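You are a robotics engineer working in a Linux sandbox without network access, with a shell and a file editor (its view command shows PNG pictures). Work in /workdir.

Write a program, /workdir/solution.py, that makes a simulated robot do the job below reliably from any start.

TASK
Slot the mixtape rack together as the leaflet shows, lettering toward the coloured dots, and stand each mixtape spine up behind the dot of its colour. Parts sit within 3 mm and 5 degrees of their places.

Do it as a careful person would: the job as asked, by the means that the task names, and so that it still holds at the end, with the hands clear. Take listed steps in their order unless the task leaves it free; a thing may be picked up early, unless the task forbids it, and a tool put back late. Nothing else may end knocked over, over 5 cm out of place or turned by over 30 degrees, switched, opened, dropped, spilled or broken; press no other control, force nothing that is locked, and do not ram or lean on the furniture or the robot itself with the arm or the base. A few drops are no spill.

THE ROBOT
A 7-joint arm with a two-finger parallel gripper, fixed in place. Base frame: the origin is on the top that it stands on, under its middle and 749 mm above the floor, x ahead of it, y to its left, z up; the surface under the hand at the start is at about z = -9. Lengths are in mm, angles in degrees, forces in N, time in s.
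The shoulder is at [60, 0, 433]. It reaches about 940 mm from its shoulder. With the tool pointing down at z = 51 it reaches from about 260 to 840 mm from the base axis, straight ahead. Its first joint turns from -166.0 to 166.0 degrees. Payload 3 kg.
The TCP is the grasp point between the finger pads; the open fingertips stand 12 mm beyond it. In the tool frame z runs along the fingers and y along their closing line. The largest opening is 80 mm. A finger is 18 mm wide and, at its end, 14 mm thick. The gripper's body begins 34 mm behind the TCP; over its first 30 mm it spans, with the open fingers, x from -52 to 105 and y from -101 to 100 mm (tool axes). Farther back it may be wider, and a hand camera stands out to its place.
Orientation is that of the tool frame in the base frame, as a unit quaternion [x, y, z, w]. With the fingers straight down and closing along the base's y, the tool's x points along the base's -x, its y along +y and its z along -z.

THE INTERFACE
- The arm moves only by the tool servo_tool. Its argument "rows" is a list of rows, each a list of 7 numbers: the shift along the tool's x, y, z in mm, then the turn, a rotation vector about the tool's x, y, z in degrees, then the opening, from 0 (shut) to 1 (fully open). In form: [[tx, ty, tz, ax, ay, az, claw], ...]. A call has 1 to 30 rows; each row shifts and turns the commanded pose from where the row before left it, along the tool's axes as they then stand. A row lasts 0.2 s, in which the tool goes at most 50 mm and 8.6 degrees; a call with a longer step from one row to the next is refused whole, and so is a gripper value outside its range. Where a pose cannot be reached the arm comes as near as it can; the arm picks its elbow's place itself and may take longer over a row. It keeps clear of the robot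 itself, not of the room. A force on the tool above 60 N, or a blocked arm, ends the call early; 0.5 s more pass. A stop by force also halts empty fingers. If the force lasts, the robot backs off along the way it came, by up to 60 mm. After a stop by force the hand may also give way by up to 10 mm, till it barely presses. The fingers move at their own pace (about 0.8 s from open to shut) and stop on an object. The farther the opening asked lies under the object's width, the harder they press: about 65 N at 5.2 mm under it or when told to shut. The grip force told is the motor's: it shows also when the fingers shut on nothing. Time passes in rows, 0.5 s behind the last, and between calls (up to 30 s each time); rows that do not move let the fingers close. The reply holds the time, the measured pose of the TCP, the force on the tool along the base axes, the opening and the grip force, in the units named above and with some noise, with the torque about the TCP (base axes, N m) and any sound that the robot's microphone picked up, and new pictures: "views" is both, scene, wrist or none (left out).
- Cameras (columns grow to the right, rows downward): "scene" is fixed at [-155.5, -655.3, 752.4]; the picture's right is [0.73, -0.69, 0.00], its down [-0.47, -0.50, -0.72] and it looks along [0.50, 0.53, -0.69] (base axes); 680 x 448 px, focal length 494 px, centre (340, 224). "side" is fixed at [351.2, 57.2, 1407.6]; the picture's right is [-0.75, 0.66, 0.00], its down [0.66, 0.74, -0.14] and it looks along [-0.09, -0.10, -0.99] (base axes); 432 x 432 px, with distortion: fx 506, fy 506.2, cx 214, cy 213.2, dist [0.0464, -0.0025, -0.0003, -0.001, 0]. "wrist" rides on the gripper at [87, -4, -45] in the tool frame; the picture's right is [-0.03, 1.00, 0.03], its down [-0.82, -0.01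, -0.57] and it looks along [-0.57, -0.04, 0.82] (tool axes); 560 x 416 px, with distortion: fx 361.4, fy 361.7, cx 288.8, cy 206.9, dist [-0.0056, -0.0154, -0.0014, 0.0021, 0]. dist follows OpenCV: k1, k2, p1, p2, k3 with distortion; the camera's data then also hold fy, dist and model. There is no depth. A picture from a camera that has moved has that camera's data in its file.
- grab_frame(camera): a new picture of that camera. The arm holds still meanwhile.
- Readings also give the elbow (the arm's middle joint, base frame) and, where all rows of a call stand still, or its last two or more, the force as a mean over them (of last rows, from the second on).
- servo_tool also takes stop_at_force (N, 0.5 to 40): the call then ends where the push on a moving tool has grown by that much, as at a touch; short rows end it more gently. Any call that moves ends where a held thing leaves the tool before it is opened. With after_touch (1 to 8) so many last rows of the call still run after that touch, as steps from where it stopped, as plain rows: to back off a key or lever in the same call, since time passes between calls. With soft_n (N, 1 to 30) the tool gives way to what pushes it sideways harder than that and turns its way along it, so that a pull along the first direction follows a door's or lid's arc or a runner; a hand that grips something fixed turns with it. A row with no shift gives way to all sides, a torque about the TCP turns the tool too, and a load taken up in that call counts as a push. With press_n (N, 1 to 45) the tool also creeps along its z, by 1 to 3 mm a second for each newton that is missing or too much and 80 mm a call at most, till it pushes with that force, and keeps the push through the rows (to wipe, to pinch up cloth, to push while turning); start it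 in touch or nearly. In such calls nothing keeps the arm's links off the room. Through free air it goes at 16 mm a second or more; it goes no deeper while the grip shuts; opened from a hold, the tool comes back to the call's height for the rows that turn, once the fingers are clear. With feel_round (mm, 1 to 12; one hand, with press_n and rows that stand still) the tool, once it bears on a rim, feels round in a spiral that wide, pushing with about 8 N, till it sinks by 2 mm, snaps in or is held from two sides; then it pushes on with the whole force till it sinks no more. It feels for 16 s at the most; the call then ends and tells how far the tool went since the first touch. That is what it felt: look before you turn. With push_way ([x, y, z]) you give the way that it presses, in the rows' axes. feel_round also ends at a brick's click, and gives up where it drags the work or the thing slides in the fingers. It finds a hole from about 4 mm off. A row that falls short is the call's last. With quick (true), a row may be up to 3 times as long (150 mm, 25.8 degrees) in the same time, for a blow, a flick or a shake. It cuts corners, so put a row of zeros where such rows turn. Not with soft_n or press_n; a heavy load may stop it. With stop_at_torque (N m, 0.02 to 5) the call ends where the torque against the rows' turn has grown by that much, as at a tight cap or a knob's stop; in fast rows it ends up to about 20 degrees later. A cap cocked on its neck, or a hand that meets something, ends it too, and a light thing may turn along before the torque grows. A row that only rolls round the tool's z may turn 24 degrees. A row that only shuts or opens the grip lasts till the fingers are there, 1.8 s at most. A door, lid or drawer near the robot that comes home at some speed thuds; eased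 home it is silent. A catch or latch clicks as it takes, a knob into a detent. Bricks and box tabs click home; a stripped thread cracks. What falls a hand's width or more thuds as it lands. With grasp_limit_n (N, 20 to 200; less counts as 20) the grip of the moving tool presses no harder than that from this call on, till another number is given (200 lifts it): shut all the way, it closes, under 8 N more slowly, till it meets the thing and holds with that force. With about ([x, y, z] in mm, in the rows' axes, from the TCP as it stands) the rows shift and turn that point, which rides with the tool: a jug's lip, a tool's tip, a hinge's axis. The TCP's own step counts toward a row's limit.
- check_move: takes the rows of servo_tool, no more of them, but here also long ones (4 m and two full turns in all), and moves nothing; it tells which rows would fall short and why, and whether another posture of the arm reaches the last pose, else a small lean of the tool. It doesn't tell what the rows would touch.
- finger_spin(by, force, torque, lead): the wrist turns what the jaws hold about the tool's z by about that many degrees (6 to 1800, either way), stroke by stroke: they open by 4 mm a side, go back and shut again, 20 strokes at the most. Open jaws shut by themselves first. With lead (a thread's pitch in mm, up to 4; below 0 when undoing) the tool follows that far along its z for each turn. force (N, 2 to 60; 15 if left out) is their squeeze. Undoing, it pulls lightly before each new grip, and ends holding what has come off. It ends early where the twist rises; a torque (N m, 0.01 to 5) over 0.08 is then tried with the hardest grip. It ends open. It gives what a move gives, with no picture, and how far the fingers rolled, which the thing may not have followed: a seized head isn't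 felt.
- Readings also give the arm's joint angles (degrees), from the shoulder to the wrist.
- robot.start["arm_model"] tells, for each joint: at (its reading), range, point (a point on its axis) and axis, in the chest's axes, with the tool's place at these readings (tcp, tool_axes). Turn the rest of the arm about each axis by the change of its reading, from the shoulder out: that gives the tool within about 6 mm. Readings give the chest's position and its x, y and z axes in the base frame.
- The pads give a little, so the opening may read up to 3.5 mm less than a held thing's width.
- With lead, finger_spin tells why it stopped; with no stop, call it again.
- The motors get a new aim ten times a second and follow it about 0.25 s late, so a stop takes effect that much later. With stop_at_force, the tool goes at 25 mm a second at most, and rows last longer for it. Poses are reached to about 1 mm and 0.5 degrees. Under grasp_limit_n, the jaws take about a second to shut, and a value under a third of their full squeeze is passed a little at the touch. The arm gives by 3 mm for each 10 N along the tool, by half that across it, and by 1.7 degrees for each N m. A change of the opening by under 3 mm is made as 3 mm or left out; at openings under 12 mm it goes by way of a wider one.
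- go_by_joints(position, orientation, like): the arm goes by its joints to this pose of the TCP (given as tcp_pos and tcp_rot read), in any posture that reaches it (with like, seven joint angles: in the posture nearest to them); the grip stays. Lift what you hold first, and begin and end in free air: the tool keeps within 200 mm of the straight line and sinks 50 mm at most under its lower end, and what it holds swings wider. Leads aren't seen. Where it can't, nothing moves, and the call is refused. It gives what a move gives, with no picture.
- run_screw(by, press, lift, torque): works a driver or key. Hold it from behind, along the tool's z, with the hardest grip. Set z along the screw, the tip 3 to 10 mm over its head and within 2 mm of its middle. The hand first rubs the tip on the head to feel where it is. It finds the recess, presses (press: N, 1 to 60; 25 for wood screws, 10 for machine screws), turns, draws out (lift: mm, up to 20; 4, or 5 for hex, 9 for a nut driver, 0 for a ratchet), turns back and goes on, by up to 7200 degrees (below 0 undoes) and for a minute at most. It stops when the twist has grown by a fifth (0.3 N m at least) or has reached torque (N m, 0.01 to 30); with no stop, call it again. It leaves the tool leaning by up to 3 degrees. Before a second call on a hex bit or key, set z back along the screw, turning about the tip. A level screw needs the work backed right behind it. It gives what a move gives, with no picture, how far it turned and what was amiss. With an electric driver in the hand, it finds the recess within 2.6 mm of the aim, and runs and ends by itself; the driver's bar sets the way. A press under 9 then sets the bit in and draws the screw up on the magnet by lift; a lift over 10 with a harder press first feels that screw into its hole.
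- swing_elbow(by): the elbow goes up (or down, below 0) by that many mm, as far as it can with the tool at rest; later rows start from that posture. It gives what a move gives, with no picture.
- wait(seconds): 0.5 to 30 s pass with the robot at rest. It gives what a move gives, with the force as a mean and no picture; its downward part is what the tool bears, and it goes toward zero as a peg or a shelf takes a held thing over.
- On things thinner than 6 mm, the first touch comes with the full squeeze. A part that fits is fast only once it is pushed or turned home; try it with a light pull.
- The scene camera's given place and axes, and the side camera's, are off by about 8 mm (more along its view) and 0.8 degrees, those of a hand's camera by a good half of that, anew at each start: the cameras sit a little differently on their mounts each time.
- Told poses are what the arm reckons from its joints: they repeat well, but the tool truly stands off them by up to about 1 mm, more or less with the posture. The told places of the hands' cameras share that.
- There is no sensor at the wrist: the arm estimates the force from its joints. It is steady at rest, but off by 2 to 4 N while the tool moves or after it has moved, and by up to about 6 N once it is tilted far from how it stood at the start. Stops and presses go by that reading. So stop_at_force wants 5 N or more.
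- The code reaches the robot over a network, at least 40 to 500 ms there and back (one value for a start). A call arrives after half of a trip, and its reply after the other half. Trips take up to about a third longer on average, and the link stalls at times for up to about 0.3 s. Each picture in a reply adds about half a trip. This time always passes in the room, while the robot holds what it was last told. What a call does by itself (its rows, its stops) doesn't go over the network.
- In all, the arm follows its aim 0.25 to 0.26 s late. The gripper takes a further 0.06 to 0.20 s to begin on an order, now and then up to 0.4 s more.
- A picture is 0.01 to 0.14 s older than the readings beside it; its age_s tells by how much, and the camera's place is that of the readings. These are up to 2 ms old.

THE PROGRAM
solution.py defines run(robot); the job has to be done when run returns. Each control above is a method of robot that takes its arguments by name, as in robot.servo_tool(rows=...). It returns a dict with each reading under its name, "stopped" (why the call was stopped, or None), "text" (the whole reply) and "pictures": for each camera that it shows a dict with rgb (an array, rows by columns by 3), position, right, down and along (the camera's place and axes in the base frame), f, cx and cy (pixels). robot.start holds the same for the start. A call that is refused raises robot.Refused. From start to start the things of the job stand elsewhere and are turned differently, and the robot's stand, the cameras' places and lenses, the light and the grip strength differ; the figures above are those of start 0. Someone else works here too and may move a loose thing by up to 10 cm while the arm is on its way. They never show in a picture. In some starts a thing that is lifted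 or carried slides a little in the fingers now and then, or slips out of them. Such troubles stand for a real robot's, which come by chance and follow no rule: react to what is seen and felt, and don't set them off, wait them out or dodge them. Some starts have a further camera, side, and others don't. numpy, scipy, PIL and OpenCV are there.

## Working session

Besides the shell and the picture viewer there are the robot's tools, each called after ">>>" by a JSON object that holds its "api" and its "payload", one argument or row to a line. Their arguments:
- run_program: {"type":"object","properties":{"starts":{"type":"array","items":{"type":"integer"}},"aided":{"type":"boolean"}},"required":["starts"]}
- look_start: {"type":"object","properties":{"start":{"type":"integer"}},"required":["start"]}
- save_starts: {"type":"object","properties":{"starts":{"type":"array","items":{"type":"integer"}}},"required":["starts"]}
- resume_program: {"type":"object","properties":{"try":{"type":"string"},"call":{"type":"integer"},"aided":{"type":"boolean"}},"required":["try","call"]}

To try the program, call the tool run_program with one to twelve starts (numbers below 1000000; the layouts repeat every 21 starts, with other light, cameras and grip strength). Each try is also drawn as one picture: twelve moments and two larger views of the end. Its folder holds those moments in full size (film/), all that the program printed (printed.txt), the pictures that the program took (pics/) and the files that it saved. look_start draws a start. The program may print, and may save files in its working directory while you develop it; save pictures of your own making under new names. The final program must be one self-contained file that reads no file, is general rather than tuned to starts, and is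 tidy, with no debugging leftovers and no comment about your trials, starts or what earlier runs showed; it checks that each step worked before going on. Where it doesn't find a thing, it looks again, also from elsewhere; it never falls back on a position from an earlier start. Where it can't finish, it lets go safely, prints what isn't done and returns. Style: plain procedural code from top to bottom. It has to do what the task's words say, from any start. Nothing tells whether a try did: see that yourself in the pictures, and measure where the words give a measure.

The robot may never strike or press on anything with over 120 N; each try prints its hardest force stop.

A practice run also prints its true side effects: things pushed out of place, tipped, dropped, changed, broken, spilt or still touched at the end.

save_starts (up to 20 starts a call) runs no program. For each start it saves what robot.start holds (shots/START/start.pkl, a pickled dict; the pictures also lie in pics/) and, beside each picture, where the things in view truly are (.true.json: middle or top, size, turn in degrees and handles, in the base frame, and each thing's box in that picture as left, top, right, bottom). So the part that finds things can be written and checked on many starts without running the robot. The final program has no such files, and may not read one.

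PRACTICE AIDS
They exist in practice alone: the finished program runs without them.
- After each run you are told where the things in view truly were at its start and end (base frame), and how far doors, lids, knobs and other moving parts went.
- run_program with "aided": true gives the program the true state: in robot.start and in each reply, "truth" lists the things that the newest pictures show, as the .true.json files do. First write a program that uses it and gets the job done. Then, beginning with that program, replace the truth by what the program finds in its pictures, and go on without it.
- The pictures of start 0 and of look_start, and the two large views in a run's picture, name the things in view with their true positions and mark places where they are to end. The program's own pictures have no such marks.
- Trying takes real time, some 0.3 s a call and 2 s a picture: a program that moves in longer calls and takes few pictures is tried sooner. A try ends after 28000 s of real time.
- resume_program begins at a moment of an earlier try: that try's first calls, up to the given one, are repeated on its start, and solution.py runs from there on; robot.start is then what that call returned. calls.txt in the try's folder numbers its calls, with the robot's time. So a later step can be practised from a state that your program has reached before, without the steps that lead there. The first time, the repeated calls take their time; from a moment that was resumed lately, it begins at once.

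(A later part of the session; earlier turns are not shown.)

```bash
cd /workdir && cat src/a_head* src/b_shapes* src/c_fit*
```

```text
"""Slots the mixtape rack together and stands each mixtape behind the dot of its colour.

Lengths are in mm and angles in degrees. A pose is a 4 x 4 matrix. A part's own frame has its origin in
the middle of its lower edge, x along it, y through its thickness and z up. The base has its dots at -x.
"""
import itertools

import cv2
import numpy as np
from scipy.optimize import linear_sum_assignment
from scipy.sparse.csgraph import dijkstra
from scipy.spatial import cKDTree
from scipy.spatial.transform import Rotation


# ---------------------------------------------------------------- poses

def shift(x=0.0, y=0.0, z=0.0):
    pose = np.eye(4)
    pose[:3, 3] = x, y, z
    return pose


def turn(x=0.0, y=0.0, z=0.0):
    pose = np.eye(4)
    pose[:3, :3] = Rotation.from_rotvec([x, y, z], degrees=True).as_matrix()
    return pose


def pose_of(six):
    return shift(*six[:3]) @ turn(*six[3:])


def six_of(pose):
    return np.r_[pose[:3, 3], Rotation.from_matrix(pose[:3, :3]).as_rotvec(degrees=True)]


def inverse(pose):
    return np.linalg.inv(pose)


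def moved(pose, points):
    return np.asarray(points, float) @ np.swapaxes(pose[..., :3, :3], -1, -2) + pose[..., None, :3, 3]


def apart(a, b):
    """Distance and angle between two poses."""
    six = six_of(inverse(a) @ b)
    return np.linalg.norm(six[:3]), np.linalg.norm(six[3:])


def heading(pose):
    return np.degrees(np.arctan2(pose[1, 0], pose[0, 0]))


def unit(vectors):
    return vectors / np.maximum(np.linalg.norm(vectors, axis=-1, keepdims=True), 1e-9)


# ---------------------------------------------------------------- the kit's shapes, up to a scale that is measured

SLOTS = (168.25, 56.1, -56.1, -168.25)
BAYS = tuple(middle + step for middle in (112.17, 0, -112.17) for step in (35, 0, -35))
BASE_TOP, RIB_TOP, DOT_X, NOTCH_X = 21, 33, -71, 61.1
SEAT_Z = {"divider": 5, "sign": 29.7, "rail": 29.7, "tape": BASE_TOP}
UPRIGHT = turn(x=90)
ACROSS = turn(z=90) @ turn(x=90)


def prism(frame, half, *loops):
    """Outlines in a frame's xy plane, drawn out by `half` to both sides."""
    loops = [np.array(loop, float) for loop in loops]
    return {"frame": frame, "half": half, "from": np.concatenate(loops),
            "to": np.concatenate([np.roll(loop, -1, 0) for loop in loops])}


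def rectangle(x0, x1, y0, y1):
    return [(x0, y0), (x1, y0), (x1, y1), (x0, y1)]


def mirrored(half_outline):
    return half_outline + [(-x, y) for x, y in reversed(half_outline)]


def notch(middle, half, mouth, floor, bevel=2.5):
    """A notch with a bevelled mouth, as a piece of an outline that runs towards +x."""
    lip = mouth + np.sign(floor - mouth) * bevel
    return [(middle - half - bevel, mouth), (middle - half, lip), (middle - half, floor),
            (middle + half, floor), (middle + half, lip), (middle + half + bevel, mouth)]


def shape(prisms):
    """Prisms, their bounds, and points spread over their edges."""
    starts, ends = [], []
    for part in prisms:
        a, b = ([moved(part["frame"], np.c_[corners, np.full(len(corners), side * part["half"])]) for side in (-1, 1)]
                for corners in (part["from"], part["to"]))
        starts += [a[0], a[1], a[0]]
        ends += [b[0], b[1], a[1]]
    starts, spans = np.concatenate(starts), np.concatenate(ends) - np.concatenate(starts)
    lengths = np.linalg.norm(spans, axis=1)
    counts = np.where(lengths < 3, 0, np.maximum(3, lengths // 3)).astype(int)
    edge = np.repeat(np.arange(len(counts)), counts)
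    along = np.concatenate([np.arange(1, n + 1) / (n + 1) for n in counts])
    return {"prisms": prisms, "points": starts[edge] + spans[edge] * along[:, None], "tangents": unit(spans)[edge],
            "edge": edge, "weights": counts[edge] ** -0.5, "half": np.ptp(starts, axis=0) / 2}


def base_shape():
    plate = prism(shift(z=BASE_TOP / 2), BASE_TOP / 2, rectangle(-79.9, 79.9, -185, 185),
                  *[rectangle(-35.45, 35.45, y - 4.3, y + 4.3) for y in SLOTS])
    ribs = [((a + b) / 2, 8.25, 6) for a, b in zip(BAYS, BAYS[1:]) if a - b < 36]
    ribs += [(y + side * 8.8, 3, 0.7) for y in SLOTS for side in (-1, 1) if abs(y + side) < SLOTS[0]]
    return shape([plate] + [prism(shift(y=y) @ ACROSS, 40.1, mirrored([(foot, BASE_TOP), (top, RIB_TOP)]))
                            for y, foot, top in ribs])


def divider_shape():
    outline = [(33.5, 0), (35, 1.5), (35, 16), (78, 16), (78, 61)] + notch(NOTCH_X, 3.45, 61, 42.8)[::-1]
    return shape([prism(UPRIGHT, 4, mirrored(outline))])


def board_shape(height):
    notches = notch(SLOTS[1], 4.6, 0, 18.2) + notch(SLOTS[0], 4.6, 0, 18.2)
    return shape([prism(UPRIGHT, 3, mirrored(notches + [(185, 0), (185, height - 4), (181, height)]))])


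SHAPES = {"base": base_shape(), "divider": divider_shape(), "sign": board_shape(100), "rail": board_shape(36),
          "tape": shape([prism(UPRIGHT, 8.45, rectangle(-54.45, 54.45, 0, 70))])}


# ---------------------------------------------------------------- pictures

def told_camera(picture):
    pose = shift(*picture["position"])
    pose[:3, :3] = Rotation.from_matrix(np.array([picture["right"], picture["down"], picture["along"]]).T).as_matrix()
    return pose


def told_tool(reply):
    pose = shift(*reply["tcp_pos"])
    pose[:3, :3] = Rotation.from_quat(reply["tcp_rot"]).as_matrix()
    return pose


def view_of(picture):
    image = np.asarray(picture["rgb"], np.float32)
    smooth = cv2.GaussianBlur(image, (0, 0), 0.6)
    return {"image": smooth, "camera": told_camera(picture), "dist": picture.get("dist", [0] * 5),
            "focal": np.array([picture["f"], picture.get("fy", picture["f"])]),
            "centre": np.array([picture["cx"], picture["cy"]]) - 0.5,
            "grain": np.median(np.linalg.norm(np.diff(smooth, axis=1), axis=2))}


def wrist_view(world, picture, width):
    view = view_of(picture)
    view.update(tool=view["camera"] @ inverse(world["told_mount"]), slack=np.eye(4), width=width)
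    view["camera"] = view["tool"] @ world["mount"]
    return view


def pixels(view, points):
    """Pixels of points that are given in the camera's frame."""
    depth = np.maximum(points[..., 2], 1e-3)
    x, y = points[..., 0] / depth, points[..., 1] / depth
    k1, k2, p1, p2, k3 = view["dist"]
    a, b = np.clip(x, -1.2, 1.2), np.clip(y, -0.9, 0.9)
    r = a * a + b * b
    gain = 1 + r * (k1 + r * (k2 + r * k3))
    bent = np.stack([x * gain + 2 * p1 * a * b + p2 * (r + 2 * a * a),
                     y * gain + 2 * p2 * a * b + p1 * (r + 2 * b * b)], -1)
    return np.clip(bent * view["focal"] + view["centre"], -9999, 9999)


def project(view, points):
    return pixels(view, moved(inverse(view["camera"]), points))


def in_picture(view, spots, border=2):
    rows, columns = view["image"].shape[:2]
    return np.all((spots >= border) & (spots <= np.array([columns, rows]) - 1 - border), -1)


def colours_at(view, spots):
    """Colours at a two-dimensional array of pixels."""
    return cv2.remap(view["image"], spots.astype(np.float32), None, cv2.INTER_LINEAR, borderMode=cv2.BORDER_REPLICATE)


def rays(view, spots):
    flat = (np.asarray(spots, float).reshape(-1, 1, 2) - view["centre"]) / view["focal"]
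    flat = cv2.undistortPoints(flat, np.eye(3), np.array(view["dist"], float)).reshape(-1, 2)
    return unit(np.c_[flat, np.ones(len(flat))] @ view["camera"][:3, :3].T)


def on_level(view, spots, z):
    """Where the rays through these pixels meet the level z."""
    eye, ways = view["camera"][:3, 3], rays(view, spots)
    return eye + ways * ((z - eye[2]) / np.minimum(ways[:, 2:], -1e-3))


# ---------------------------------------------------------------- fitting shapes to the edges in pictures

# How far a pose may be off, along and about its own axes.
ARM_SLACK = np.array([0.5, 0.5, 0.5, 0.08, 0.08, 0.08])
MOUNT_SPREAD = np.array([4, 4, 6, 0.7, 0.7, 0.7])


def placed(world, thing, view):
    """What takes a thing's shape to its place and size at the time of a picture."""
    pose = view["tool"] @ view["slack"] @ thing["pose"] if thing.get("held") else thing["pose"]
    return pose @ np.diag([world["scale"]] * 3 + [1])


def blocked(part, pose, eye, points):
    """Which points a prism hides from the eye."""
    back = inverse(pose @ part["frame"])
    eye, points = moved(back, [eye]), moved(back, points)
    ways = points - 0.5 * unit(points - eye) - eye + 1e-7
    low, high = np.r_[part["from"].min(0), -part["half"]], np.r_[part["from"].max(0), part["half"]]
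    enter = np.maximum(np.minimum((low - eye) / ways, (high - eye) / ways).max(1), 0)
    leave = np.minimum(np.maximum((low - eye) / ways, (high - eye) / ways).min(1), 1)
    hidden = leave > enter + 2e-5
    if hidden.any():
        start = (eye + ways * (enter[:, None] + 1e-5))[hidden, None, :2]
        way = (ways * (leave - enter)[:, None])[hidden, None, :2]
        a, b = part["from"] - start, part["to"] - start
        side_a, side_b = (way[..., 0] * c[..., 1] - way[..., 1] * c[..., 0] for c in (a, b))
        crossing = (side_a > 0) != (side_b > 0)
        where = (a[..., 0] * b[..., 1] - a[..., 1] * b[..., 0]) / np.where(crossing, side_b - side_a, 1)
        crossing &= where > 0
        hidden[hidden] = (crossing.sum(1) % 2 == 1) | (crossing & (where < 1)).any(1)
    return hidden


def visible(world, view, points, things):
    """Which points lie in the picture, hidden neither by these things nor by the robot."""
    screens = [(part, placed(world, thing, view)) for thing in things for part in thing["form"]["prisms"]]
    screens += [(prism(pose, half[2] + 3, rectangle(-half[0] - 3, half[0] + 3, -half[1] - 3, half[1] + 3)), np.eye(4))
                for pose, half in STAND]
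    if "tool" in view:
        finger = np.array([(0.3, 14), (16, 14), (17, -4), (31, -24), (31, -40), (0.3, -40)]) + [view["width"] / 2, 0]
        screens += [(prism(ACROSS, 12, finger * [side, 1]), view["tool"] @ view["slack"]) for side in (-1, 1)]
    seen = in_picture(view, project(view, points), 4)
    for part, pose in screens:
        if seen.any():
            seen[seen] = ~blocked(part, pose, view["camera"][:3, 3], points[seen])
    return seen


def edge_hits(world, view, thing, things, reach):
    """For the points on a thing's edges that should be seen, the edge in the picture within `reach` pixels."""
    form, pose = thing["form"], placed(world, thing, view)
    index = np.flatnonzero(visible(world, view, moved(pose, form["points"]), things))
    spots = project(view, moved(pose, form["points"][index]))
    steps = project(view, moved(pose, form["points"][index] + form["tangents"][index])) - spots
    long_enough = np.linalg.norm(steps, axis=1) > 0.35
    index, spots, steps = index[long_enough], spots[long_enough], steps[long_enough]
    if len(index) < 6:
        return None
    tangents = unit(steps)
    normals = tangents[:, ::-1] * [1, -1]

    # The search stops half way to the next edge of the same thing.
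    near = cKDTree(spots).query(spots, min(24, len(index)))[1]
    gaps = spots[near] - spots[:, None]
    beside = np.einsum("nkc,nc->nk", gaps, normals)
    rival = ((form["edge"][index][near] != form["edge"][index][:, None])
             & (abs(np.einsum("nkc,nc->nk", tangents[near], tangents)) > 0.9)
             & (abs(np.einsum("nkc,nc->nk", gaps, tangents)) < 1.8 * np.linalg.norm(steps, axis=1)[:, None]))
    upper = np.where(rival & (beside >= 0), beside, 99).min(1)
    lower = np.where(rival & (beside < 0), beside, -99).max(1)

    offsets = np.arange(-reach - 1, reach + 1.1, 0.5)
    line = spots[:, None] + offsets[:, None] * normals[:, None]
    profile = sum(colours_at(view, line + step * tangents[:, None]) for step in (-1.5, 0, 1.5)) / 3
    slope = np.linalg.norm(profile[:, 2:] - profile[:, :-2], axis=2)
    before, here, after, offsets = slope[:, :-2], slope[:, 1:-1], slope[:, 2:], offsets[2:-2]
    floor = 0.8 + 1.1 * view["grain"]
    peak = (here >= before) & (here > after) & (here > floor)
    own = (offsets <= upper[:, None] / 2 + 0.3) & (offsets >= lower[:, None] / 2 - 0.3)
    merit = (peak & own) * np.sqrt(here) * np.exp(-(offsets / reach) ** 2)
    rows, best = np.arange(len(index)), merit.argmax(1)
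    found = merit[rows, best] > 0
    a, b, c = before[rows, best], here[rows, best], after[rows, best]
    miss = offsets[best] + 0.25 * (c - a) / np.maximum(2 * b - a - c, 1e-6)
    crowding = np.clip((np.minimum(upper, -lower) - 1.5) / 3, 0.15, 1)
    weights = form["weights"][index] * crowding * b * b / (b * b + 9 * floor * floor)
    return {"view": view, "thing": thing, "index": index[found], "normals": normals[found], "weights": weights[found],
            "spots": (spots + miss[:, None] * normals)[found], "expected": index,
            "confirmed": (peak & (abs(offsets) <= 1.1)).any(1)}


def misses_and_slopes(world, hit):
    """How far the shape lies off the edges found, and how that changes with mount, scale, arm slack and pose."""
    view, thing = hit["view"], hit["thing"]
    held = thing.get("held", False)
    own = thing["form"]["points"][hit["index"]] * world["scale"]
    to_tool = thing["pose"] if held else inverse(view["tool"] @ view["slack"]) @ thing["pose"]
    in_tool = moved(to_tool, own)
    in_camera = moved(inverse(world["mount"]), in_tool)
    misses = ((pixels(view, in_camera) - hit["spots"]) * hit["normals"]).sum(1)
    pull = hit["normals"] * view["focal"] / in_camera[:, 2:]
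    by_camera = np.c_[pull, -(pull * in_camera[:, :2]).sum(1) / in_camera[:, 2]]
    by_tool = by_camera @ world["mount"][:3, :3].T
    by_own = by_tool @ to_tool[:3, :3]
    mount, slack, pose = (np.c_[g, np.radians(np.cross(p, g))]
                          for p, g in ((in_camera, -by_camera), (in_tool, -by_tool), (own - thing["pivot"][:3, 3], by_own)))
    slopes = np.c_[mount, (own * by_own).sum(1) / world["scale"], slack * (not held), pose]
    return misses, slopes, np.hypot(0.35, 0.1 * np.linalg.norm(pull, axis=1))


def adjust(world, views, things, hits, reach, calibrate):
    """Moves the things, within their "spread" about their "prior", till their edges lie on those found."""
    first_thing = 7 + 6 * len(views)
    slack = ARM_SLACK if len(views) > 1 else ARM_SLACK * 1e-3
    spread = np.concatenate([np.r_[MOUNT_SPREAD, 0.05] * (1 if calibrate else 1e-5)]
                            + [slack] * len(views) + [thing["spread"] for thing in things])
    for _ in range(3):
        strain = np.concatenate([np.r_[six_of(inverse(world["told_mount"]) @ world["mount"]), 0] * calibrate]
                                + [six_of(view["slack"]) for view in views]
                                + [six_of(inverse(thing["prior"]) @ thing["pose"] @ thing["pivot"]) for thing in things])
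        matrix, vector = np.diag(spread ** -2.0), strain / spread ** 2
        for v, t, hit in hits:
            misses, slopes, noise = misses_and_slopes(world, hit)
            weights = hit["weights"] / noise ** 2 / (1 + (misses / np.maximum(1.5 * noise, reach / 3)) ** 2)
            columns = np.r_[0:7, 7 + 6 * v:13 + 6 * v, first_thing + 6 * t:first_thing + 6 * t + 6]
            matrix[np.ix_(columns, columns)] += slopes.T @ (slopes * weights[:, None])
            vector[columns] += slopes.T @ (misses * weights)
        step = -np.linalg.solve(matrix, vector)
        if calibrate:
            world["mount"] = world["mount"] @ pose_of(step[:6])
            world["scale"] += step[6]
        for view, six in zip(views, step[7:first_thing].reshape(-1, 6)):
            view["slack"] = view["slack"] @ pose_of(six)
            view["camera"] = view["tool"] @ view["slack"] @ world["mount"]
        for thing, six in zip(things, step[first_thing:].reshape(-1, 6)):
            thing["pose"] = thing["pose"] @ thing["pivot"] @ pose_of(six) @ inverse(thing["pivot"])


def all_hits(world, views, things, others, reach):
    hits = [(v, t, edge_hits(world, view, thing, things + others, reach))
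            for v, view in enumerate(views) for t, thing in enumerate(things)]
    return [entry for entry in hits if entry[2]]


def fit(world, views, things, others=(), reaches=(10, 6, 4, 2.5, 2), calibrate=False):
    """Fits things to pictures. Each gets a "match": the share of its edges that the pictures confirm."""
    for reach in reaches:
        hits = all_hits(world, views, things, list(others), reach)
        adjust(world, views, things, hits, reach, calibrate)
    for t, thing in enumerate(things):
        weights = [(thing["form"]["weights"][hit["expected"]], hit["confirmed"]) for _, k, hit in hits if k == t]
        thing["shown"] = sum(w.sum() for w, _ in weights)
        thing["match"] = sum(w[good].sum() for w, good in weights) / max(thing["shown"], 5)
    return hits


def guess(kind, pose, spread, held=False):
    """A thing to be fitted. A held one has its pose in the tool's frame, and turns about the point that is gripped."""
    pivot = shift(*inverse(pose)[:3, 3] * held)
    return {"kind": kind, "form": SHAPES[kind], "pose": pose, "held": held, "pivot": pivot, "prior": pose @ pivot,
            "spread": np.array(spread, float)}
```

```bash
cd /workdir && cat src/d_find* src/e_arm* src/f_move*
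```

```text
# ---------------------------------------------------------------- finding things

COUNT = {"divider": len(SLOTS), "sign": 1, "rail": 1, "tape": len(BAYS)}
STANDING_SPREAD = {kind: (6, 6, 0.7, 0.15 if kind == "tape" else 2, 0.3, 3) for kind in COUNT}
SEATED_SPREAD = {kind: (2, 1, 0.3, 0.7, 0.3, 1) if kind == "tape" else (2, 2, 2, 2, 1.5, 1.5) for kind in COUNT}
FALLEN_SPREAD = (6, 6, 6, 6, 6, 6)
BASE_SPREAD = (20, 20, 40, 0.15, 0.15, 3)
RACK_SPREAD = (2, 2, 0.7, 0.1, 0.1, 0.7)


def flat_picture(view, frame, xs, ys):
    """The picture as it lies on a grid in a frame's xy plane, and where the picture covers that grid."""
    spots = project(view, moved(frame, np.stack([*np.meshgrid(xs, ys), np.zeros((len(ys), len(xs)))], -1)))
    return colours_at(view, spots), in_picture(view, spots)


def base_pattern(scale, step):
    """The base from above: light wood with dark ribs, on a darker ground."""
    x, y = np.meshgrid(np.arange(-96, 96) + 0.5, np.arange(-204, 204) + 0.5)
    x, y = abs(x) / scale, y / scale
    rib = (x < 40) & (abs(y) < 172) & (abs(y[..., None] - np.array(BAYS)).min(-1) > 9)
    pattern = np.where((x < 80) & (abs(y) < 185), np.where(rib, 0.3, 1.0), 0.45).astype(np.float32)
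    return cv2.resize(pattern, None, fx=1 / step, fy=1 / step, interpolation=cv2.INTER_AREA)


def base_candidates(view, middle, radius, headings, scales, step):
    """Poses round `middle` at which the picture looks like the base, as (likeness, pose, scale), the best first."""
    grid = np.arange(-radius, radius, step) + step / 2
    patterns = [base_pattern(scale, step) for scale in scales]
    found = []
    for angle in headings:
        frame = shift(*middle) @ turn(z=angle)
        colours, covered = flat_picture(view, frame @ shift(z=BASE_TOP + 3), grid, grid)
        wood = np.sqrt(np.maximum(colours @ np.float32([1, 0.5, -0.7]), 0))
        wood[~covered] = wood[covered].mean() if covered.any() else 0
        wood[::2, ::2] += 1
        for scale, pattern in zip(scales, patterns):
            _, likeness, _, corner = cv2.minMaxLoc(cv2.matchTemplate(wood, pattern, cv2.TM_CCOEFF_NORMED))
            place = np.add(corner, np.divide(pattern.shape[::-1], 2)) * step - radius
            found.append((likeness, frame @ shift(*place), scale))
    return sorted(found, key=lambda entry: -entry[0])


def trace(views):
    """Adds to each view its straight lines and, for each of twelve directions, a map of where edges run that way."""
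    for view in [view for view in views if "edges" not in view]:
        bright = 16 * np.sqrt(view["image"])
        dx, dy = (cv2.Sobel(cv2.GaussianBlur(bright, (0, 0), 0.6), cv2.CV_32F, *order) for order in ((1, 0), (0, 1)))
        floor = 6 + 1.5 * np.median(np.hypot(dx, dy).max(2))
        edges = cv2.Canny(np.int16(8 * dx), np.int16(8 * dy), 8 * floor, 12 * floor, L2gradient=True) > 0
        doubled = np.angle(((dx + 1j * dy) ** 2).sum(2))
        maps = []
        for direction in range(12):
            fitting = edges & (np.cos(doubled + np.pi - direction * np.pi / 6) > 0.8)
            near = np.exp(-(cv2.distanceTransform(np.uint8(~fitting), cv2.DIST_L2, 3) / 1.8) ** 2)
            maps.append(near - cv2.blur(near, (41, 41)))
        lines = [cv2.createLineSegmentDetector().detect(np.uint8(np.minimum(bright[..., k], 255)))[0] for k in range(3)]
        lines = [found.reshape(-1, 2, 2) for found in lines if found is not None]
        view.update(edges=np.array(maps), lines=np.concatenate([np.zeros((1, 2, 2))] + lines))


def support(view, poses, points, tangents):
    """How well edges in a picture bear out these points at each of the poses, and which lie in the picture."""
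    spots = project(view, moved(poses, points))
    steps = project(view, moved(poses, points + tangents)) - spots
    inside = in_picture(view, spots)
    direction = np.round(np.arctan2(steps[..., 1], steps[..., 0]) * 12 / np.pi).astype(int) % 12
    spots = np.round(spots * inside[..., None]).astype(int)
    return view["edges"][direction, spots[..., 1], spots[..., 0]] * inside, inside


def top_lines(world, views, kind):
    """Poses, right but for a shift along the part, that put a part's top edge on a line which the pictures agree on."""
    length, thickness, height = size_of(world, kind)
    ends = np.concatenate([on_level(view, view["lines"], world["level"] + height).reshape(-1, 2, 3) for view in views])
    ends = np.concatenate([ends, ends[:, ::-1]])
    spans = np.linalg.norm(ends[:, 1] - ends[:, 0], axis=1)
    usable = (spans > 35) & (spans < length + 25)
    ends, spans = ends[usable], spans[usable]
    poses = np.tile(np.eye(4), (len(ends), 1, 1))
    poses[:, :3, :3] = about(2, np.arctan2(*(ends[:, 1] - ends[:, 0]).T[1::-1]))
    poses[:, :3, 3] = ends.mean(1)
    poses = poses @ shift(0, thickness / 2, -height)
    points = np.array([(x, y, height) for x in np.linspace(-40, 40, 11) for y in (-thickness / 2, thickness / 2)])
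    good, inside = np.sum([support(view, poses, points, [1, 0, 0]) for view in views], (0, 3))
    chosen = []
    for number in np.argsort(-good / (inside + 20) * spans ** 0.1):
        near = [six_of(inverse(poses[other]) @ poses[number]) for other in chosen
                if np.linalg.norm(poses[other, :2, 3] - poses[number, :2, 3]) < length / 3]
        if not any(abs(six[1]) < 2 and abs((six[5] + 90) % 180 - 90) < 2 for six in near):
            chosen.append(number)
        if len(chosen) == 20 + 3 * COUNT[kind]:
            break
    return [(poses[number], abs(length - spans[number]) / 2 + 6) for number in chosen]


def few_points(world, kind, count):
    """About so many of the points on a part's edges, and the edges' directions there."""
    form = SHAPES[kind]
    index = np.flatnonzero(np.diff(np.floor(np.cumsum(form["weights"]) * count / form["weights"].sum()), prepend=0))
    return form["points"][index] * world["scale"], form["tangents"][index]


def part_candidates(world, views, kind):
    """Places at which a part of this kind seems to stand, as (likeness, part)."""
    form, found = SHAPES[kind], []
    points, tangents = few_points(world, kind, 1.5 * form["weights"].sum())
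    for pose, play in top_lines(world, views, kind):
        poses = pose @ np.array([shift(x=x) for x in np.arange(-play, play, 1.5)])
        good = inside = np.zeros(len(poses))
        for view in views:
            seen = ~blocked(form["prisms"][0], placed(world, {"pose": pose}, view), view["camera"][:3, 3], moved(pose, points))
            more_good, more_inside = support(view, poses, points[seen], tangents[seen])
            good, inside = good + more_good.sum(1), inside + more_inside.sum(1)
        likeness = good / (inside + len(points) / 2)
        found.append((likeness.max(), guess(kind, poses[likeness.argmax()], STANDING_SPREAD[kind])))
    return found


def find_parts(world, views, least):
    """Adds to the known things those of the missing parts that the pictures show standing."""
    trace(views)
    found = [entry for kind in COUNT if missing(world, kind) for entry in part_candidates(world, views, kind)]
    for likeness, part in sorted(found, key=lambda entry: -entry[0]):
        others = [bounds(world, thing) for thing in world["things"] if not thing["held"]]
        if likeness > 0.12 and missing(world, part["kind"]) and box_gap([np.eye(4)], [bounds(world, part)], others)[0] > 3:
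            fit(world, views, [part], world["things"], reaches=(4, 2.5, 2))
            log("cand", part["kind"], round(likeness, 2), round(part["match"], 2), round(part["shown"]), six_of(part["pose"]))  #dev
            if part["match"] > least and part["shown"] > 30:
                world["things"].append(part)


def lines_in_space(world, views, middle):
    """Straight edges near a point on which the pictures agree and which belong to no known thing, as pairs of ends."""
    sights = [rays(view, view["lines"][np.linalg.norm(np.diff(view["lines"], axis=1)[:, 0], axis=1) > 22]).reshape(-1, 2, 3)
              for view in views]
    found = [np.zeros((0, 2, 3))]
    for (one, ways), (other, others) in itertools.permutations(zip(views, sights), 2):
        eye, other_eye = one["camera"][:3, 3], other["camera"][:3, 3]
        planes = unit(np.cross(others[:, 0], others[:, 1]))
        depths = (planes @ (other_eye - eye))[:, None] / (np.einsum("nkc,mc->nmk", ways, planes) + 1e-9)
        ends = eye + ways[:, None] * depths[..., None]
        near = np.all((abs(ends - [*middle[:2], world["level"] + 75]) < [230, 230, 95]), (2, 3))
        ends, others = ends[near], others[near.nonzero()[1]]
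        seen = unit(ends - other_eye)
        off = np.minimum(*(np.linalg.norm(seen - others[:, order], axis=2).sum(1) for order in ([0, 1], [1, 0])))
        found.append(ends[off < 0.7 * np.linalg.norm(seen[:, 0] - seen[:, 1], axis=1)])
    ends = np.concatenate(found)
    spans = ends[:, 1] - ends[:, 0]
    points = ends[:, :1] + spans[:, None] * np.linspace(0.08, 0.92, 10)[:, None]
    good, inside = np.sum([support(view, np.eye(4), points, unit(spans)[:, None]) for view in views], (0, 3))
    known = cKDTree(np.concatenate([moved(placed(world, thing, None), thing["form"]["points"]) for thing in world["things"]]))
    merit = (good - 12) / (inside + 10) * np.linalg.norm(spans, axis=1) ** 0.3 * (np.median(known.query(points)[0], 1) > 2.5)
    chosen = []
    while len(chosen) < 120 and merit.max(initial=0) > 0:
        best = merit.argmax()
        chosen.append(ends[best])
        beside = np.linalg.norm(np.cross(ends - ends[best, 0], unit(spans[best])), axis=2).max(1)
        merit[(beside < 4) & (np.linalg.norm((ends - ends[best]).mean(1), axis=1) < 25)] = 0
    return chosen


def poses_along(world, kind, ends):
    """Poses that put one of a part's long edges on a line in space, from either end, turned any way about that line."""
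    outline, length = SHAPES[kind]["prisms"][0], np.linalg.norm(ends[1] - ends[0])
    line = shift(*ends.mean(0))
    line[:3, :3] = Rotation.align_vectors([ends[1] - ends[0]], [[1, 0, 0]])[0].as_matrix()
    rolls = line @ np.array([turn(z=flip) @ turn(x=roll) for flip in (0, 180) for roll in range(0, 360, 4)])
    poses = [np.zeros((0, 4, 4))]
    for start, end in zip(outline["from"] * world["scale"], outline["to"] * world["scale"]):
        spare = np.linalg.norm(end - start) - length
        if np.linalg.norm(end - start) > 30 and spare > -15:
            edge = (outline["frame"] @ shift(*(start + end) / 2, outline["half"] * world["scale"])
                    @ turn(z=np.degrees(np.arctan2(*(end - start)[::-1]))))
            poses += [rolls @ shift(x=x) @ inverse(edge) for x in ((1 - spare / 2, spare / 2 - 1) if abs(spare) > 6 else (0,))]
    return np.concatenate(poses)


def find_fallen(world, views, kind, middle, least):
    """A part of this kind that the pictures show lying anyhow near a point, or None."""
    points, tangents = few_points(world, kind, 40)
    found = []
    for ends in lines_in_space(world, views, middle):
        poses = poses_along(world, kind, ends)
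        poses = poses[moved(poses, points)[..., 2].min(1) > world["level"] - 20]
        if len(poses):
            good, inside = np.sum([support(view, poses, points, tangents) for view in views], (0, 3))
            likeness = good / (inside + len(points))
            found.append((likeness.max(), guess(kind, poses[likeness.argmax()], FALLEN_SPREAD)))
    others = [bounds(world, thing) for thing in world["things"] if thing["kind"] == "tape"] + STAND
    parts = [part for _, part in sorted(found, key=lambda entry: -entry[0])
             if box_gap([np.eye(4)], [bounds(world, part)], others)[0] > -6][:10]
    for part in parts:
        fit(world, [dict(view) for view in views], [part], world["things"], reaches=(8, 5, 3, 2, 2))
        log("cand fallen", kind, round(part["match"], 2), round(part["shown"]), bounds(world, part)[0][:3, 3], tilt(part["pose"]))  #dev
    known = [bounds(world, thing)[0] for thing in parts_of(world, kind)]
    parts = [part for part in parts if all(apart(bounds(world, part)[0], pose)[0] > 10 for pose in known)]
    best = max(parts, key=lambda part: part["shown"] * (part["match"] - 0.55), default=None)
    if best and best["match"] > least and best["shown"] > 20:
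        return dict(best, fallen=True)
    return None


def parts_of(world, kind):
    return [thing for thing in world["things"] if thing["kind"] == kind]


def missing(world, kind):
    return COUNT[kind] - len(parts_of(world, kind))


# ---------------------------------------------------------------- the arm and what it must keep clear of

def box(x0, x1, y0, y1, z0, z1):
    low, high = np.array([x0, y0, z0], float), np.array([x1, y1, z1], float)
    return shift(*(low + high) / 2), (high - low) / 2


SHOULDER, UPPER_ARM, FOREARM, WRIST = np.array([(60, 0, 433), (82.5, 0, 316), (-82.5, 0, 384), (-88, 0, 207)])
JOINT_RANGE = np.array([(-164, 164), (-99, 99), (-164, 164), (30, 174), (-164, 164), (-33, 125), (-209, 119)], float)
STAND = [box(-195, 150, -130, 215, 70, 100), box(-95, 132, -80, 80, 100, 240), box(-190, -135, 145, 200, 100, 1000)]
HAND = [box(-27, 27, -102, 102, -60, -34), box(-32, 32, -102, 102, -105, -60), box(-45, 45, -92, 92, -150, -105),
        box(-53, -25, -19, 19, -95, -51), box(62, 116, -22, 22, -85, -38), box(25, 70, -10, 10, -100, -62)]
# Balls round the links: the link's number, the middle in the link's frame, the radius.
BALLS = np.array([(1, 0, -75, 0, 58), (1, 0, -25, 0, 60), (1, 0, -30, -70, 60), (1, 0, 0, -120, 60), (1, 0, 0, -170, 60),
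                  (2, 0, 25, 0, 60), (2, 0, 75, 0, 58), (2, 0, 30, 70, 60), (2, 0, 0, 120, 58), (2, 0, 0, 170, 58),
                  (3, 0, 0, 230, 58), (3, 82, 55, 316, 56), (4, 0, -55, 0, 56), (4, -80, 0, 80, 58),
                  (5, 0, 0, -230, 56), (5, 0, 45, -170, 48), (5, 0, 85, -110, 36), (5, 0, 90, -55, 38),
                  (5, 0, 82, 0, 50), (5, 0, 35, 0, 50), (6, 0, -5, 0, 50), (6, -88, 0, -35, 48), (6, -88, 0, 25, 48)], float)
TRUNK, FAR_LINKS = BALLS[:, 0] <= 2, BALLS[:, 0] >= 5


def about(axis, angles):
    """Rotation matrices about y (axis 1) or z (axis 2) for angles in radians."""
    angles = np.asarray(angles, float)
    i, j = (axis + 1) % 3, (axis + 2) % 3
    matrix = np.zeros(angles.shape + (3, 3))
    matrix[..., axis, axis] = 1
    matrix[..., i, i] = matrix[..., j, j] = np.cos(angles)
    matrix[..., j, i], matrix[..., i, j] = np.sin(angles), -np.sin(angles)
    return matrix


def arm_at(postures):
    """The tool's poses and the balls' middles for rows of joint angles."""
    angles = np.radians(np.atleast_2d(postures))
    rotation, origin = np.eye(3), np.tile(SHOULDER, (len(angles), 1))
    balls = np.zeros((len(angles), len(BALLS), 3))
    for joint, offset in enumerate((None, None, UPPER_ARM, FOREARM, None, WRIST, None)):
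        rotation = rotation @ about(2 - joint % 2, angles[:, joint])
        own = BALLS[:, 0] == joint + 1
        balls[:, own] = origin[:, None] + BALLS[own, 1:4] @ rotation.transpose(0, 2, 1)
        if offset is not None:
            origin = origin + rotation @ offset
    tools = np.tile(np.eye(4), (len(angles), 1, 1))
    tools[:, :3, :3], tools[:, :3, 3] = rotation, origin
    return tools, balls


def postures_for(tool, step=3.0):
    """Rows of joint angles that bring the tool to a pose, one for each `step` of the last joint and each branch."""
    q7 = np.radians(np.repeat(np.arange(*JOINT_RANGE[6], step), 4))
    wrist_branch, shoulder_branch = np.tile([1, 1, -1, -1], len(q7) // 4), np.tile([1, -1], len(q7) // 2)
    sixth = tool[:3, :3] @ about(2, -q7)
    span = np.einsum("nij,ni->nj", sixth, tool[:3, 3] - sixth @ WRIST - SHOULDER)
    upper, fore = np.linalg.norm(UPPER_ARM), np.linalg.norm(FOREARM)
    with np.errstate(invalid="ignore"):
        q4 = (np.arccos(((span ** 2).sum(1) - upper ** 2 - fore ** 2) / (2 * upper * fore))
              + np.arccos(UPPER_ARM @ FOREARM / upper / fore))
        in_fourth = about(1, -q4) @ UPPER_ARM + FOREARM
        q6 = (wrist_branch * np.arccos(in_fourth[:, 2] / np.hypot(span[:, 0], span[:, 2]))
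              - np.arctan2(span[:, 0], span[:, 2]))
        in_fifth = np.einsum("nij,nj->ni", about(1, q6), span)
        q5 = np.arctan2(0, in_fourth[:, 0]) - np.arctan2(in_fifth[:, 1], in_fifth[:, 0])
        third = sixth @ about(1, -q6) @ about(2, -q5) @ about(1, -q4)
        q2 = shoulder_branch * np.arccos(third[:, 2, 2])
        q1 = np.arctan2(shoulder_branch * third[:, 1, 2], shoulder_branch * third[:, 0, 2])
        q3 = np.arctan2(shoulder_branch * third[:, 2, 1], -shoulder_branch * third[:, 2, 0])
        postures = (np.degrees(np.c_[q1, q2, q3, q4, q5, q6, q7]) - JOINT_RANGE[:, 0]) % 360 + JOINT_RANGE[:, 0]
        return postures[np.all((postures > JOINT_RANGE[:, 0] + 2) & (postures < JOINT_RANGE[:, 1] - 2), 1)]


def stacked(boxes):
    return np.array([pose for pose, _ in boxes]), np.array([half for _, half in boxes])


def box_gap(carriers, carried, boxes):
    """For each carrier pose, the least gap between the boxes that it carries and the fixed boxes."""
    (own, own_half), (fixed, fixed_half) = stacked(carried), stacked(boxes)
    relative = inverse(np.asarray(carriers)[:, None] @ own)[:, :, None] @ fixed
    other = np.swapaxes(relative[..., :3, :3], -1, -2)
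    crossed = np.cross(np.eye(3)[:, None], other[..., None, :, :]).reshape(other.shape[:-2] + (9, 3))
    axes = np.concatenate([np.broadcast_to(np.eye(3), other.shape), other, unit(crossed + 1e-6)], -2)
    gaps = (abs(axes @ relative[..., :3, 3:]) - abs(axes) @ own_half[:, None, :, None]
            - abs(axes @ relative[..., :3, :3]) @ fixed_half[:, :, None])
    return gaps.max((3, 4)).min((1, 2))


def ball_gap(middles, radii, boxes):
    poses, halves = stacked(boxes)
    beyond = abs(moved(inverse(poses), middles[:, None])) - halves[:, None]
    return (np.linalg.norm(np.maximum(beyond, 0), axis=-1) - radii).min((1, 2))


def arm_gap(postures, boxes, carried):
    """For each posture, the least gap of the links to the boxes, the stand, each other and what the tool carries."""
    tools, balls = arm_at(postures)
    radii = BALLS[:, 4]
    between = np.linalg.norm(balls[:, TRUNK, None] - balls[:, None, FAR_LINKS], axis=-1)
    return np.min([ball_gap(balls[:, ~TRUNK], radii[~TRUNK], boxes + STAND),
                   ball_gap(moved(inverse(tools), balls[:, TRUNK]), radii[TRUNK], carried),
                   (between - radii[TRUNK, None] - radii[FAR_LINKS]).min((1, 2))], 0)


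def awkwardness(postures):
    """Least with the elbow up and all joints far from their ends."""
    room = np.minimum(postures - JOINT_RANGE[:, 0], JOINT_RANGE[:, 1] - postures)
    q2, q3 = np.radians(postures[:, 1:3]).T
    return (3 * (np.maximum(1 - room / [25, 25, 25, 12, 25, 25, 25], 0) ** 2).sum(1) + 2 * (np.sin(q2) * np.sin(q3)) ** 2
            + (postures[:, 2] / 110) ** 2 + (postures[:, 4] / 110) ** 2 + 6 * (abs(postures[:, 4]) > 90))


# ---------------------------------------------------------------- moving

TRAVEL_HEIGHT = 135


class Trouble(Exception):
    """A step did not work."""


def size_of(world, kind):
    return 2 * SHAPES[kind]["half"] * world["scale"]


def bounds(world, thing):
    half = size_of(world, thing["kind"]) / 2
    return thing["pose"] @ shift(z=half[2]), half


def scaled_box(world, frame, limits):
    pose, half = box(*np.multiply(limits, world["scale"]))
    return frame @ pose, half


def boxes_of(world, thing):
    if thing["kind"] != "base":
        return [bounds(world, thing)]
    plate, ribs = (-80, 80, -185, 185, 0, BASE_TOP), (-40, 40, -163, 163, 0, RIB_TOP)
    return [scaled_box(world, thing["pose"], limits) for limits in (plate, ribs)]


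def fingers(width):
    return [box(-9, 9, -width / 2 - 14, width / 2 + 14, -8, 12), box(-11, 11, -width / 2 - 26, width / 2 + 26, -34, -16)]


def carried_boxes(world):
    return HAND + fingers(world["opening"]) + [bounds(world, thing) for thing in world["things"] if thing["held"]]


def obstacles(world, but=None):
    """Boxes round the things, the table, and the strip behind the kit.

    The leaflet leans in that strip, at the dividers' end. Its other end is entered only for a part that has fallen.
    """
    boxes = [one for thing in world["things"] if thing is not but and not thing["held"] for one in boxes_of(world, thing)]
    boxes.append(box(-2000, 2000, -2000, 2000, -500, world["floor"]))
    if "kit" in world:
        fallen = any(thing.get("fallen") for thing in world["things"])
        pose, half = box(0, 150, -200 if fallen else -600, 600, 0, 335)
        boxes.append((world["kit"] @ shift(x=172) @ turn(y=30) @ pose, half))
    return boxes


def note(world, reply, aim):
    """Keeps a reply, and the pose from which the next rows count."""
    tool = told_tool(reply)
    distance, angle = apart(aim, tool)
    world.update(reply=reply, tool=tool, posture=np.array(reply["joint angles"]),
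                 aim=aim if distance < 1.5 and angle < 0.8 and not reply["stopped"] else tool)


def rows_to(start, goal, opening, pace):
    six = six_of(inverse(start) @ goal)
    count = int(max(1, np.ceil(np.linalg.norm(six[:3]) / pace), np.ceil(np.linalg.norm(six[3:]) / min(pace / 2, 7))))
    return [[*(turn(*-six[3:] * row / count)[:3, :3] @ six[:3] / count).tolist(), *(six[3:] / count).tolist(),
             float(opening) / 80] for row in range(count)]


def slide(robot, world, *legs, **options):
    """Straight moves, each leg a (pose, mm a row). Tells whether the last pose was reached."""
    rows, goal = [], world["aim"]
    for pose, pace in legs:
        rows += rows_to(goal, pose, world["opening"], pace)
        goal = pose
    for first in range(0, len(rows), 30):
        reply = robot.servo_tool(rows=rows[first:first + 30], **options)
        if reply["stopped"] or "out of reach" in reply["text"]:
            break
    note(world, reply, goal)
    distance, angle = apart(goal, world["tool"])
    return not reply["stopped"] and distance < 4 and angle < 2.5


def set_opening(robot, world, opening):
    world["opening"] = opening
    note(world, robot.servo_tool(rows=[[0, 0, 0, 0, 0, 0, float(opening) / 80]] * 2), world["aim"])
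    return world["reply"]["gripper_width"]


def posture_chain(world, tools, carried):
    """The handiest clear postures in which the arm follows these poses, as far as it can, and what they cost."""
    boxes, chains, costs = obstacles(world), None, None
    for tool in tools:
        postures = postures_for(tool)
        if not len(postures):
            break
        gaps = arm_gap(postures, boxes, carried)
        own = awkwardness(postures) + 6 * np.maximum(1 - gaps / 40, 0) ** 2 + np.where(gaps < 3, np.inf, 0)
        if chains is None:
            longer, totals = postures[:, None], own + np.linalg.norm(postures - world["posture"], axis=1) / 600
        else:
            steps = abs(postures[:, None] - chains[:, -1]).max(2)
            ways = costs + np.where(steps < 30, (steps / 8) ** 2, np.inf)
            longer, totals = np.concatenate([chains[ways.argmin(1)], postures[:, None]], 1), own + ways.min(1)
        if totals.min() == np.inf:
            break
        chains, costs = longer, totals
    if chains is None:
        return np.inf, []
    return costs.min() / chains.shape[1] + 3 * (len(tools) - chains.shape[1]), chains[costs.argmin()]


def way_is_clear(world, start, goal, height):
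    """Whether the arm keeps its distance from everything while its joints run straight to another posture."""
    postures = np.linspace(start, goal, int(abs(goal - start).max() / 4) + 5)
    tools, boxes, carried = arm_at(postures)[0], obstacles(world), carried_boxes(world)
    gone = np.r_[0, np.cumsum(np.linalg.norm(np.diff(tools[:, :3, 3], axis=0), axis=1))]
    lean = np.degrees(np.arccos(np.clip(-tools[:, 2, 2], -1, 1)))
    gaps = np.minimum(box_gap(tools, carried, boxes + STAND), arm_gap(postures, boxes, carried))
    above = box_gap(tools, carried, [box(-2000, 2000, -2000, 2000, -2000, world["floor"])])
    return lean.max() < max(lean[0], lean[-1]) + 25 and all(
        np.all(room >= np.minimum(wanted, np.minimum(room[0] + rise * gone, room[-1] + rise * (gone[-1] - gone)) - 3))
        for room, wanted, rise in ((gaps, 25, 0.08), (above, height - 15, 0.5)))


def route(world, goal, height, scattered=0):
    """Postures that lead clear of everything to the goal posture, or None. Scattered ones widen the search."""
    if way_is_clear(world, world["posture"], goal, height):
        return [goal]
    nodes, carried = [world["posture"], goal], carried_boxes(world)
    ends = arm_at(nodes)[0]
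    middle = ends.mean(0)[:3, 3]
    for posture, tool in zip(nodes[:2], ends):
        outward = unit((tool[:3, 3] - SHOULDER) * [1, 1, 0])
        for rise, out, along in itertools.product((30, 90, 180, 300), (-70, 0, 70, 160), (0, 1)):
            options = postures_for(shift(*outward * out + (middle - tool[:3, 3]) * along + [0, 0, rise]) @ tool, 6.0)
            if len(options):
                nodes.append(options[(np.linalg.norm(options - posture, axis=1) + 30 * awkwardness(options)).argmin()])
    between = np.linspace(*nodes[:2], scattered) + np.random.default_rng(0).normal(0, 18, (scattered, 7))
    nodes = np.concatenate([nodes, np.clip(between, JOINT_RANGE[:, 0] + 3, JOINT_RANGE[:, 1] - 3)])
    gaps = np.minimum(box_gap(arm_at(nodes)[0], carried, obstacles(world) + STAND), arm_gap(nodes, obstacles(world), carried))
    nodes = nodes[(gaps > 25) | (np.arange(len(nodes)) < 2)]
    lengths = np.linalg.norm(nodes[:, None] - nodes, axis=2) + 30
    for _ in range(500):
        distances, towards = dijkstra(lengths, indices=1, return_predecessors=True)
        if distances[0] > 1e5:
            break
        path = [0]
        while path[-1] != 1:
            path.append(towards[path[-1]])
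        bad = next(((a, b) for a, b in zip(path, path[1:]) if not way_is_clear(world, nodes[a], nodes[b], height)), None)
        if bad is None:
            return list(nodes[path[1:]])
        lengths[bad] = lengths[bad[::-1]] = 1e6
    return None


def travel(robot, world, goal):
    """Goes through free air to a posture."""
    postures = route(world, goal, world["headroom"]) or route(world, goal, 0) or route(world, goal, 0, 60)
    if postures is None:
        raise Trouble("there is no clear way for the arm")
    while postures:
        tool = arm_at(postures[0])[0][0]
        try:
            note(world, robot.go_by_joints(position=tool[:3, 3].tolist(), like=postures[0].tolist(),
                                           orientation=Rotation.from_matrix(tool[:3, :3]).as_quat().tolist()), tool)
        except robot.Refused as refusal:
            log("  refused", world["posture"], postures[0], refusal)  #dev
            if abs(postures[0] - world["posture"]).max() < 12 or len(postures) > 12:
                raise Trouble(f"the arm refused a move ({refusal})") from None
            postures.insert(0, (world["posture"] + postures[0]) / 2)
            continue
        if abs(postures[0] - world["posture"]).max() > 15: log("  other posture", world["posture"], postures[0])  #dev
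        if world["reply"]["stopped"]:
            raise Trouble(f"the arm was stopped on its way ({world['reply']['stopped']})")
        postures.pop(0)


def snap(robot, world):
    return wrist_view(world, robot.grab_frame(camera="wrist")["pictures"]["wrist"], world["reply"]["gripper_width"])


def look(robot, world, target, distance, bearing, slant):
    """A picture of a point from a handy pose near this distance, compass bearing and slant, or None."""
    choices, carried = [], carried_boxes(world)
    changes = itertools.product((0, -20, 20, -45, 45, -90, 90, 180), (0, -12, 12, 25), (0, -40, 50, 120))
    for price, swing, tip, back in sorted((abs(s) / 25 + abs(t) / 15 + abs(b) / 50, s, t, b) for s, t, b in changes):
        if choices and price > min(cost for cost, _ in choices):
            break
        camera = (shift(*target) @ turn(z=bearing + swing + 90) @ turn(x=180 - slant - tip) @ shift(z=-distance - back))
        tool = camera @ inverse(world["told_mount"])
        if box_gap([tool], carried, obstacles(world) + STAND)[0] > 25:
            cost, postures = posture_chain(world, [tool], carried)
            choices += [(cost + price, posture) for posture in postures]
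    for _, posture in sorted(choices, key=lambda choice: choice[0])[:4]:
        try:
            travel(robot, world, posture)
        except Trouble:
            if world["reply"]["stopped"]:
                raise
            continue
        return snap(robot, world)
    return None
```

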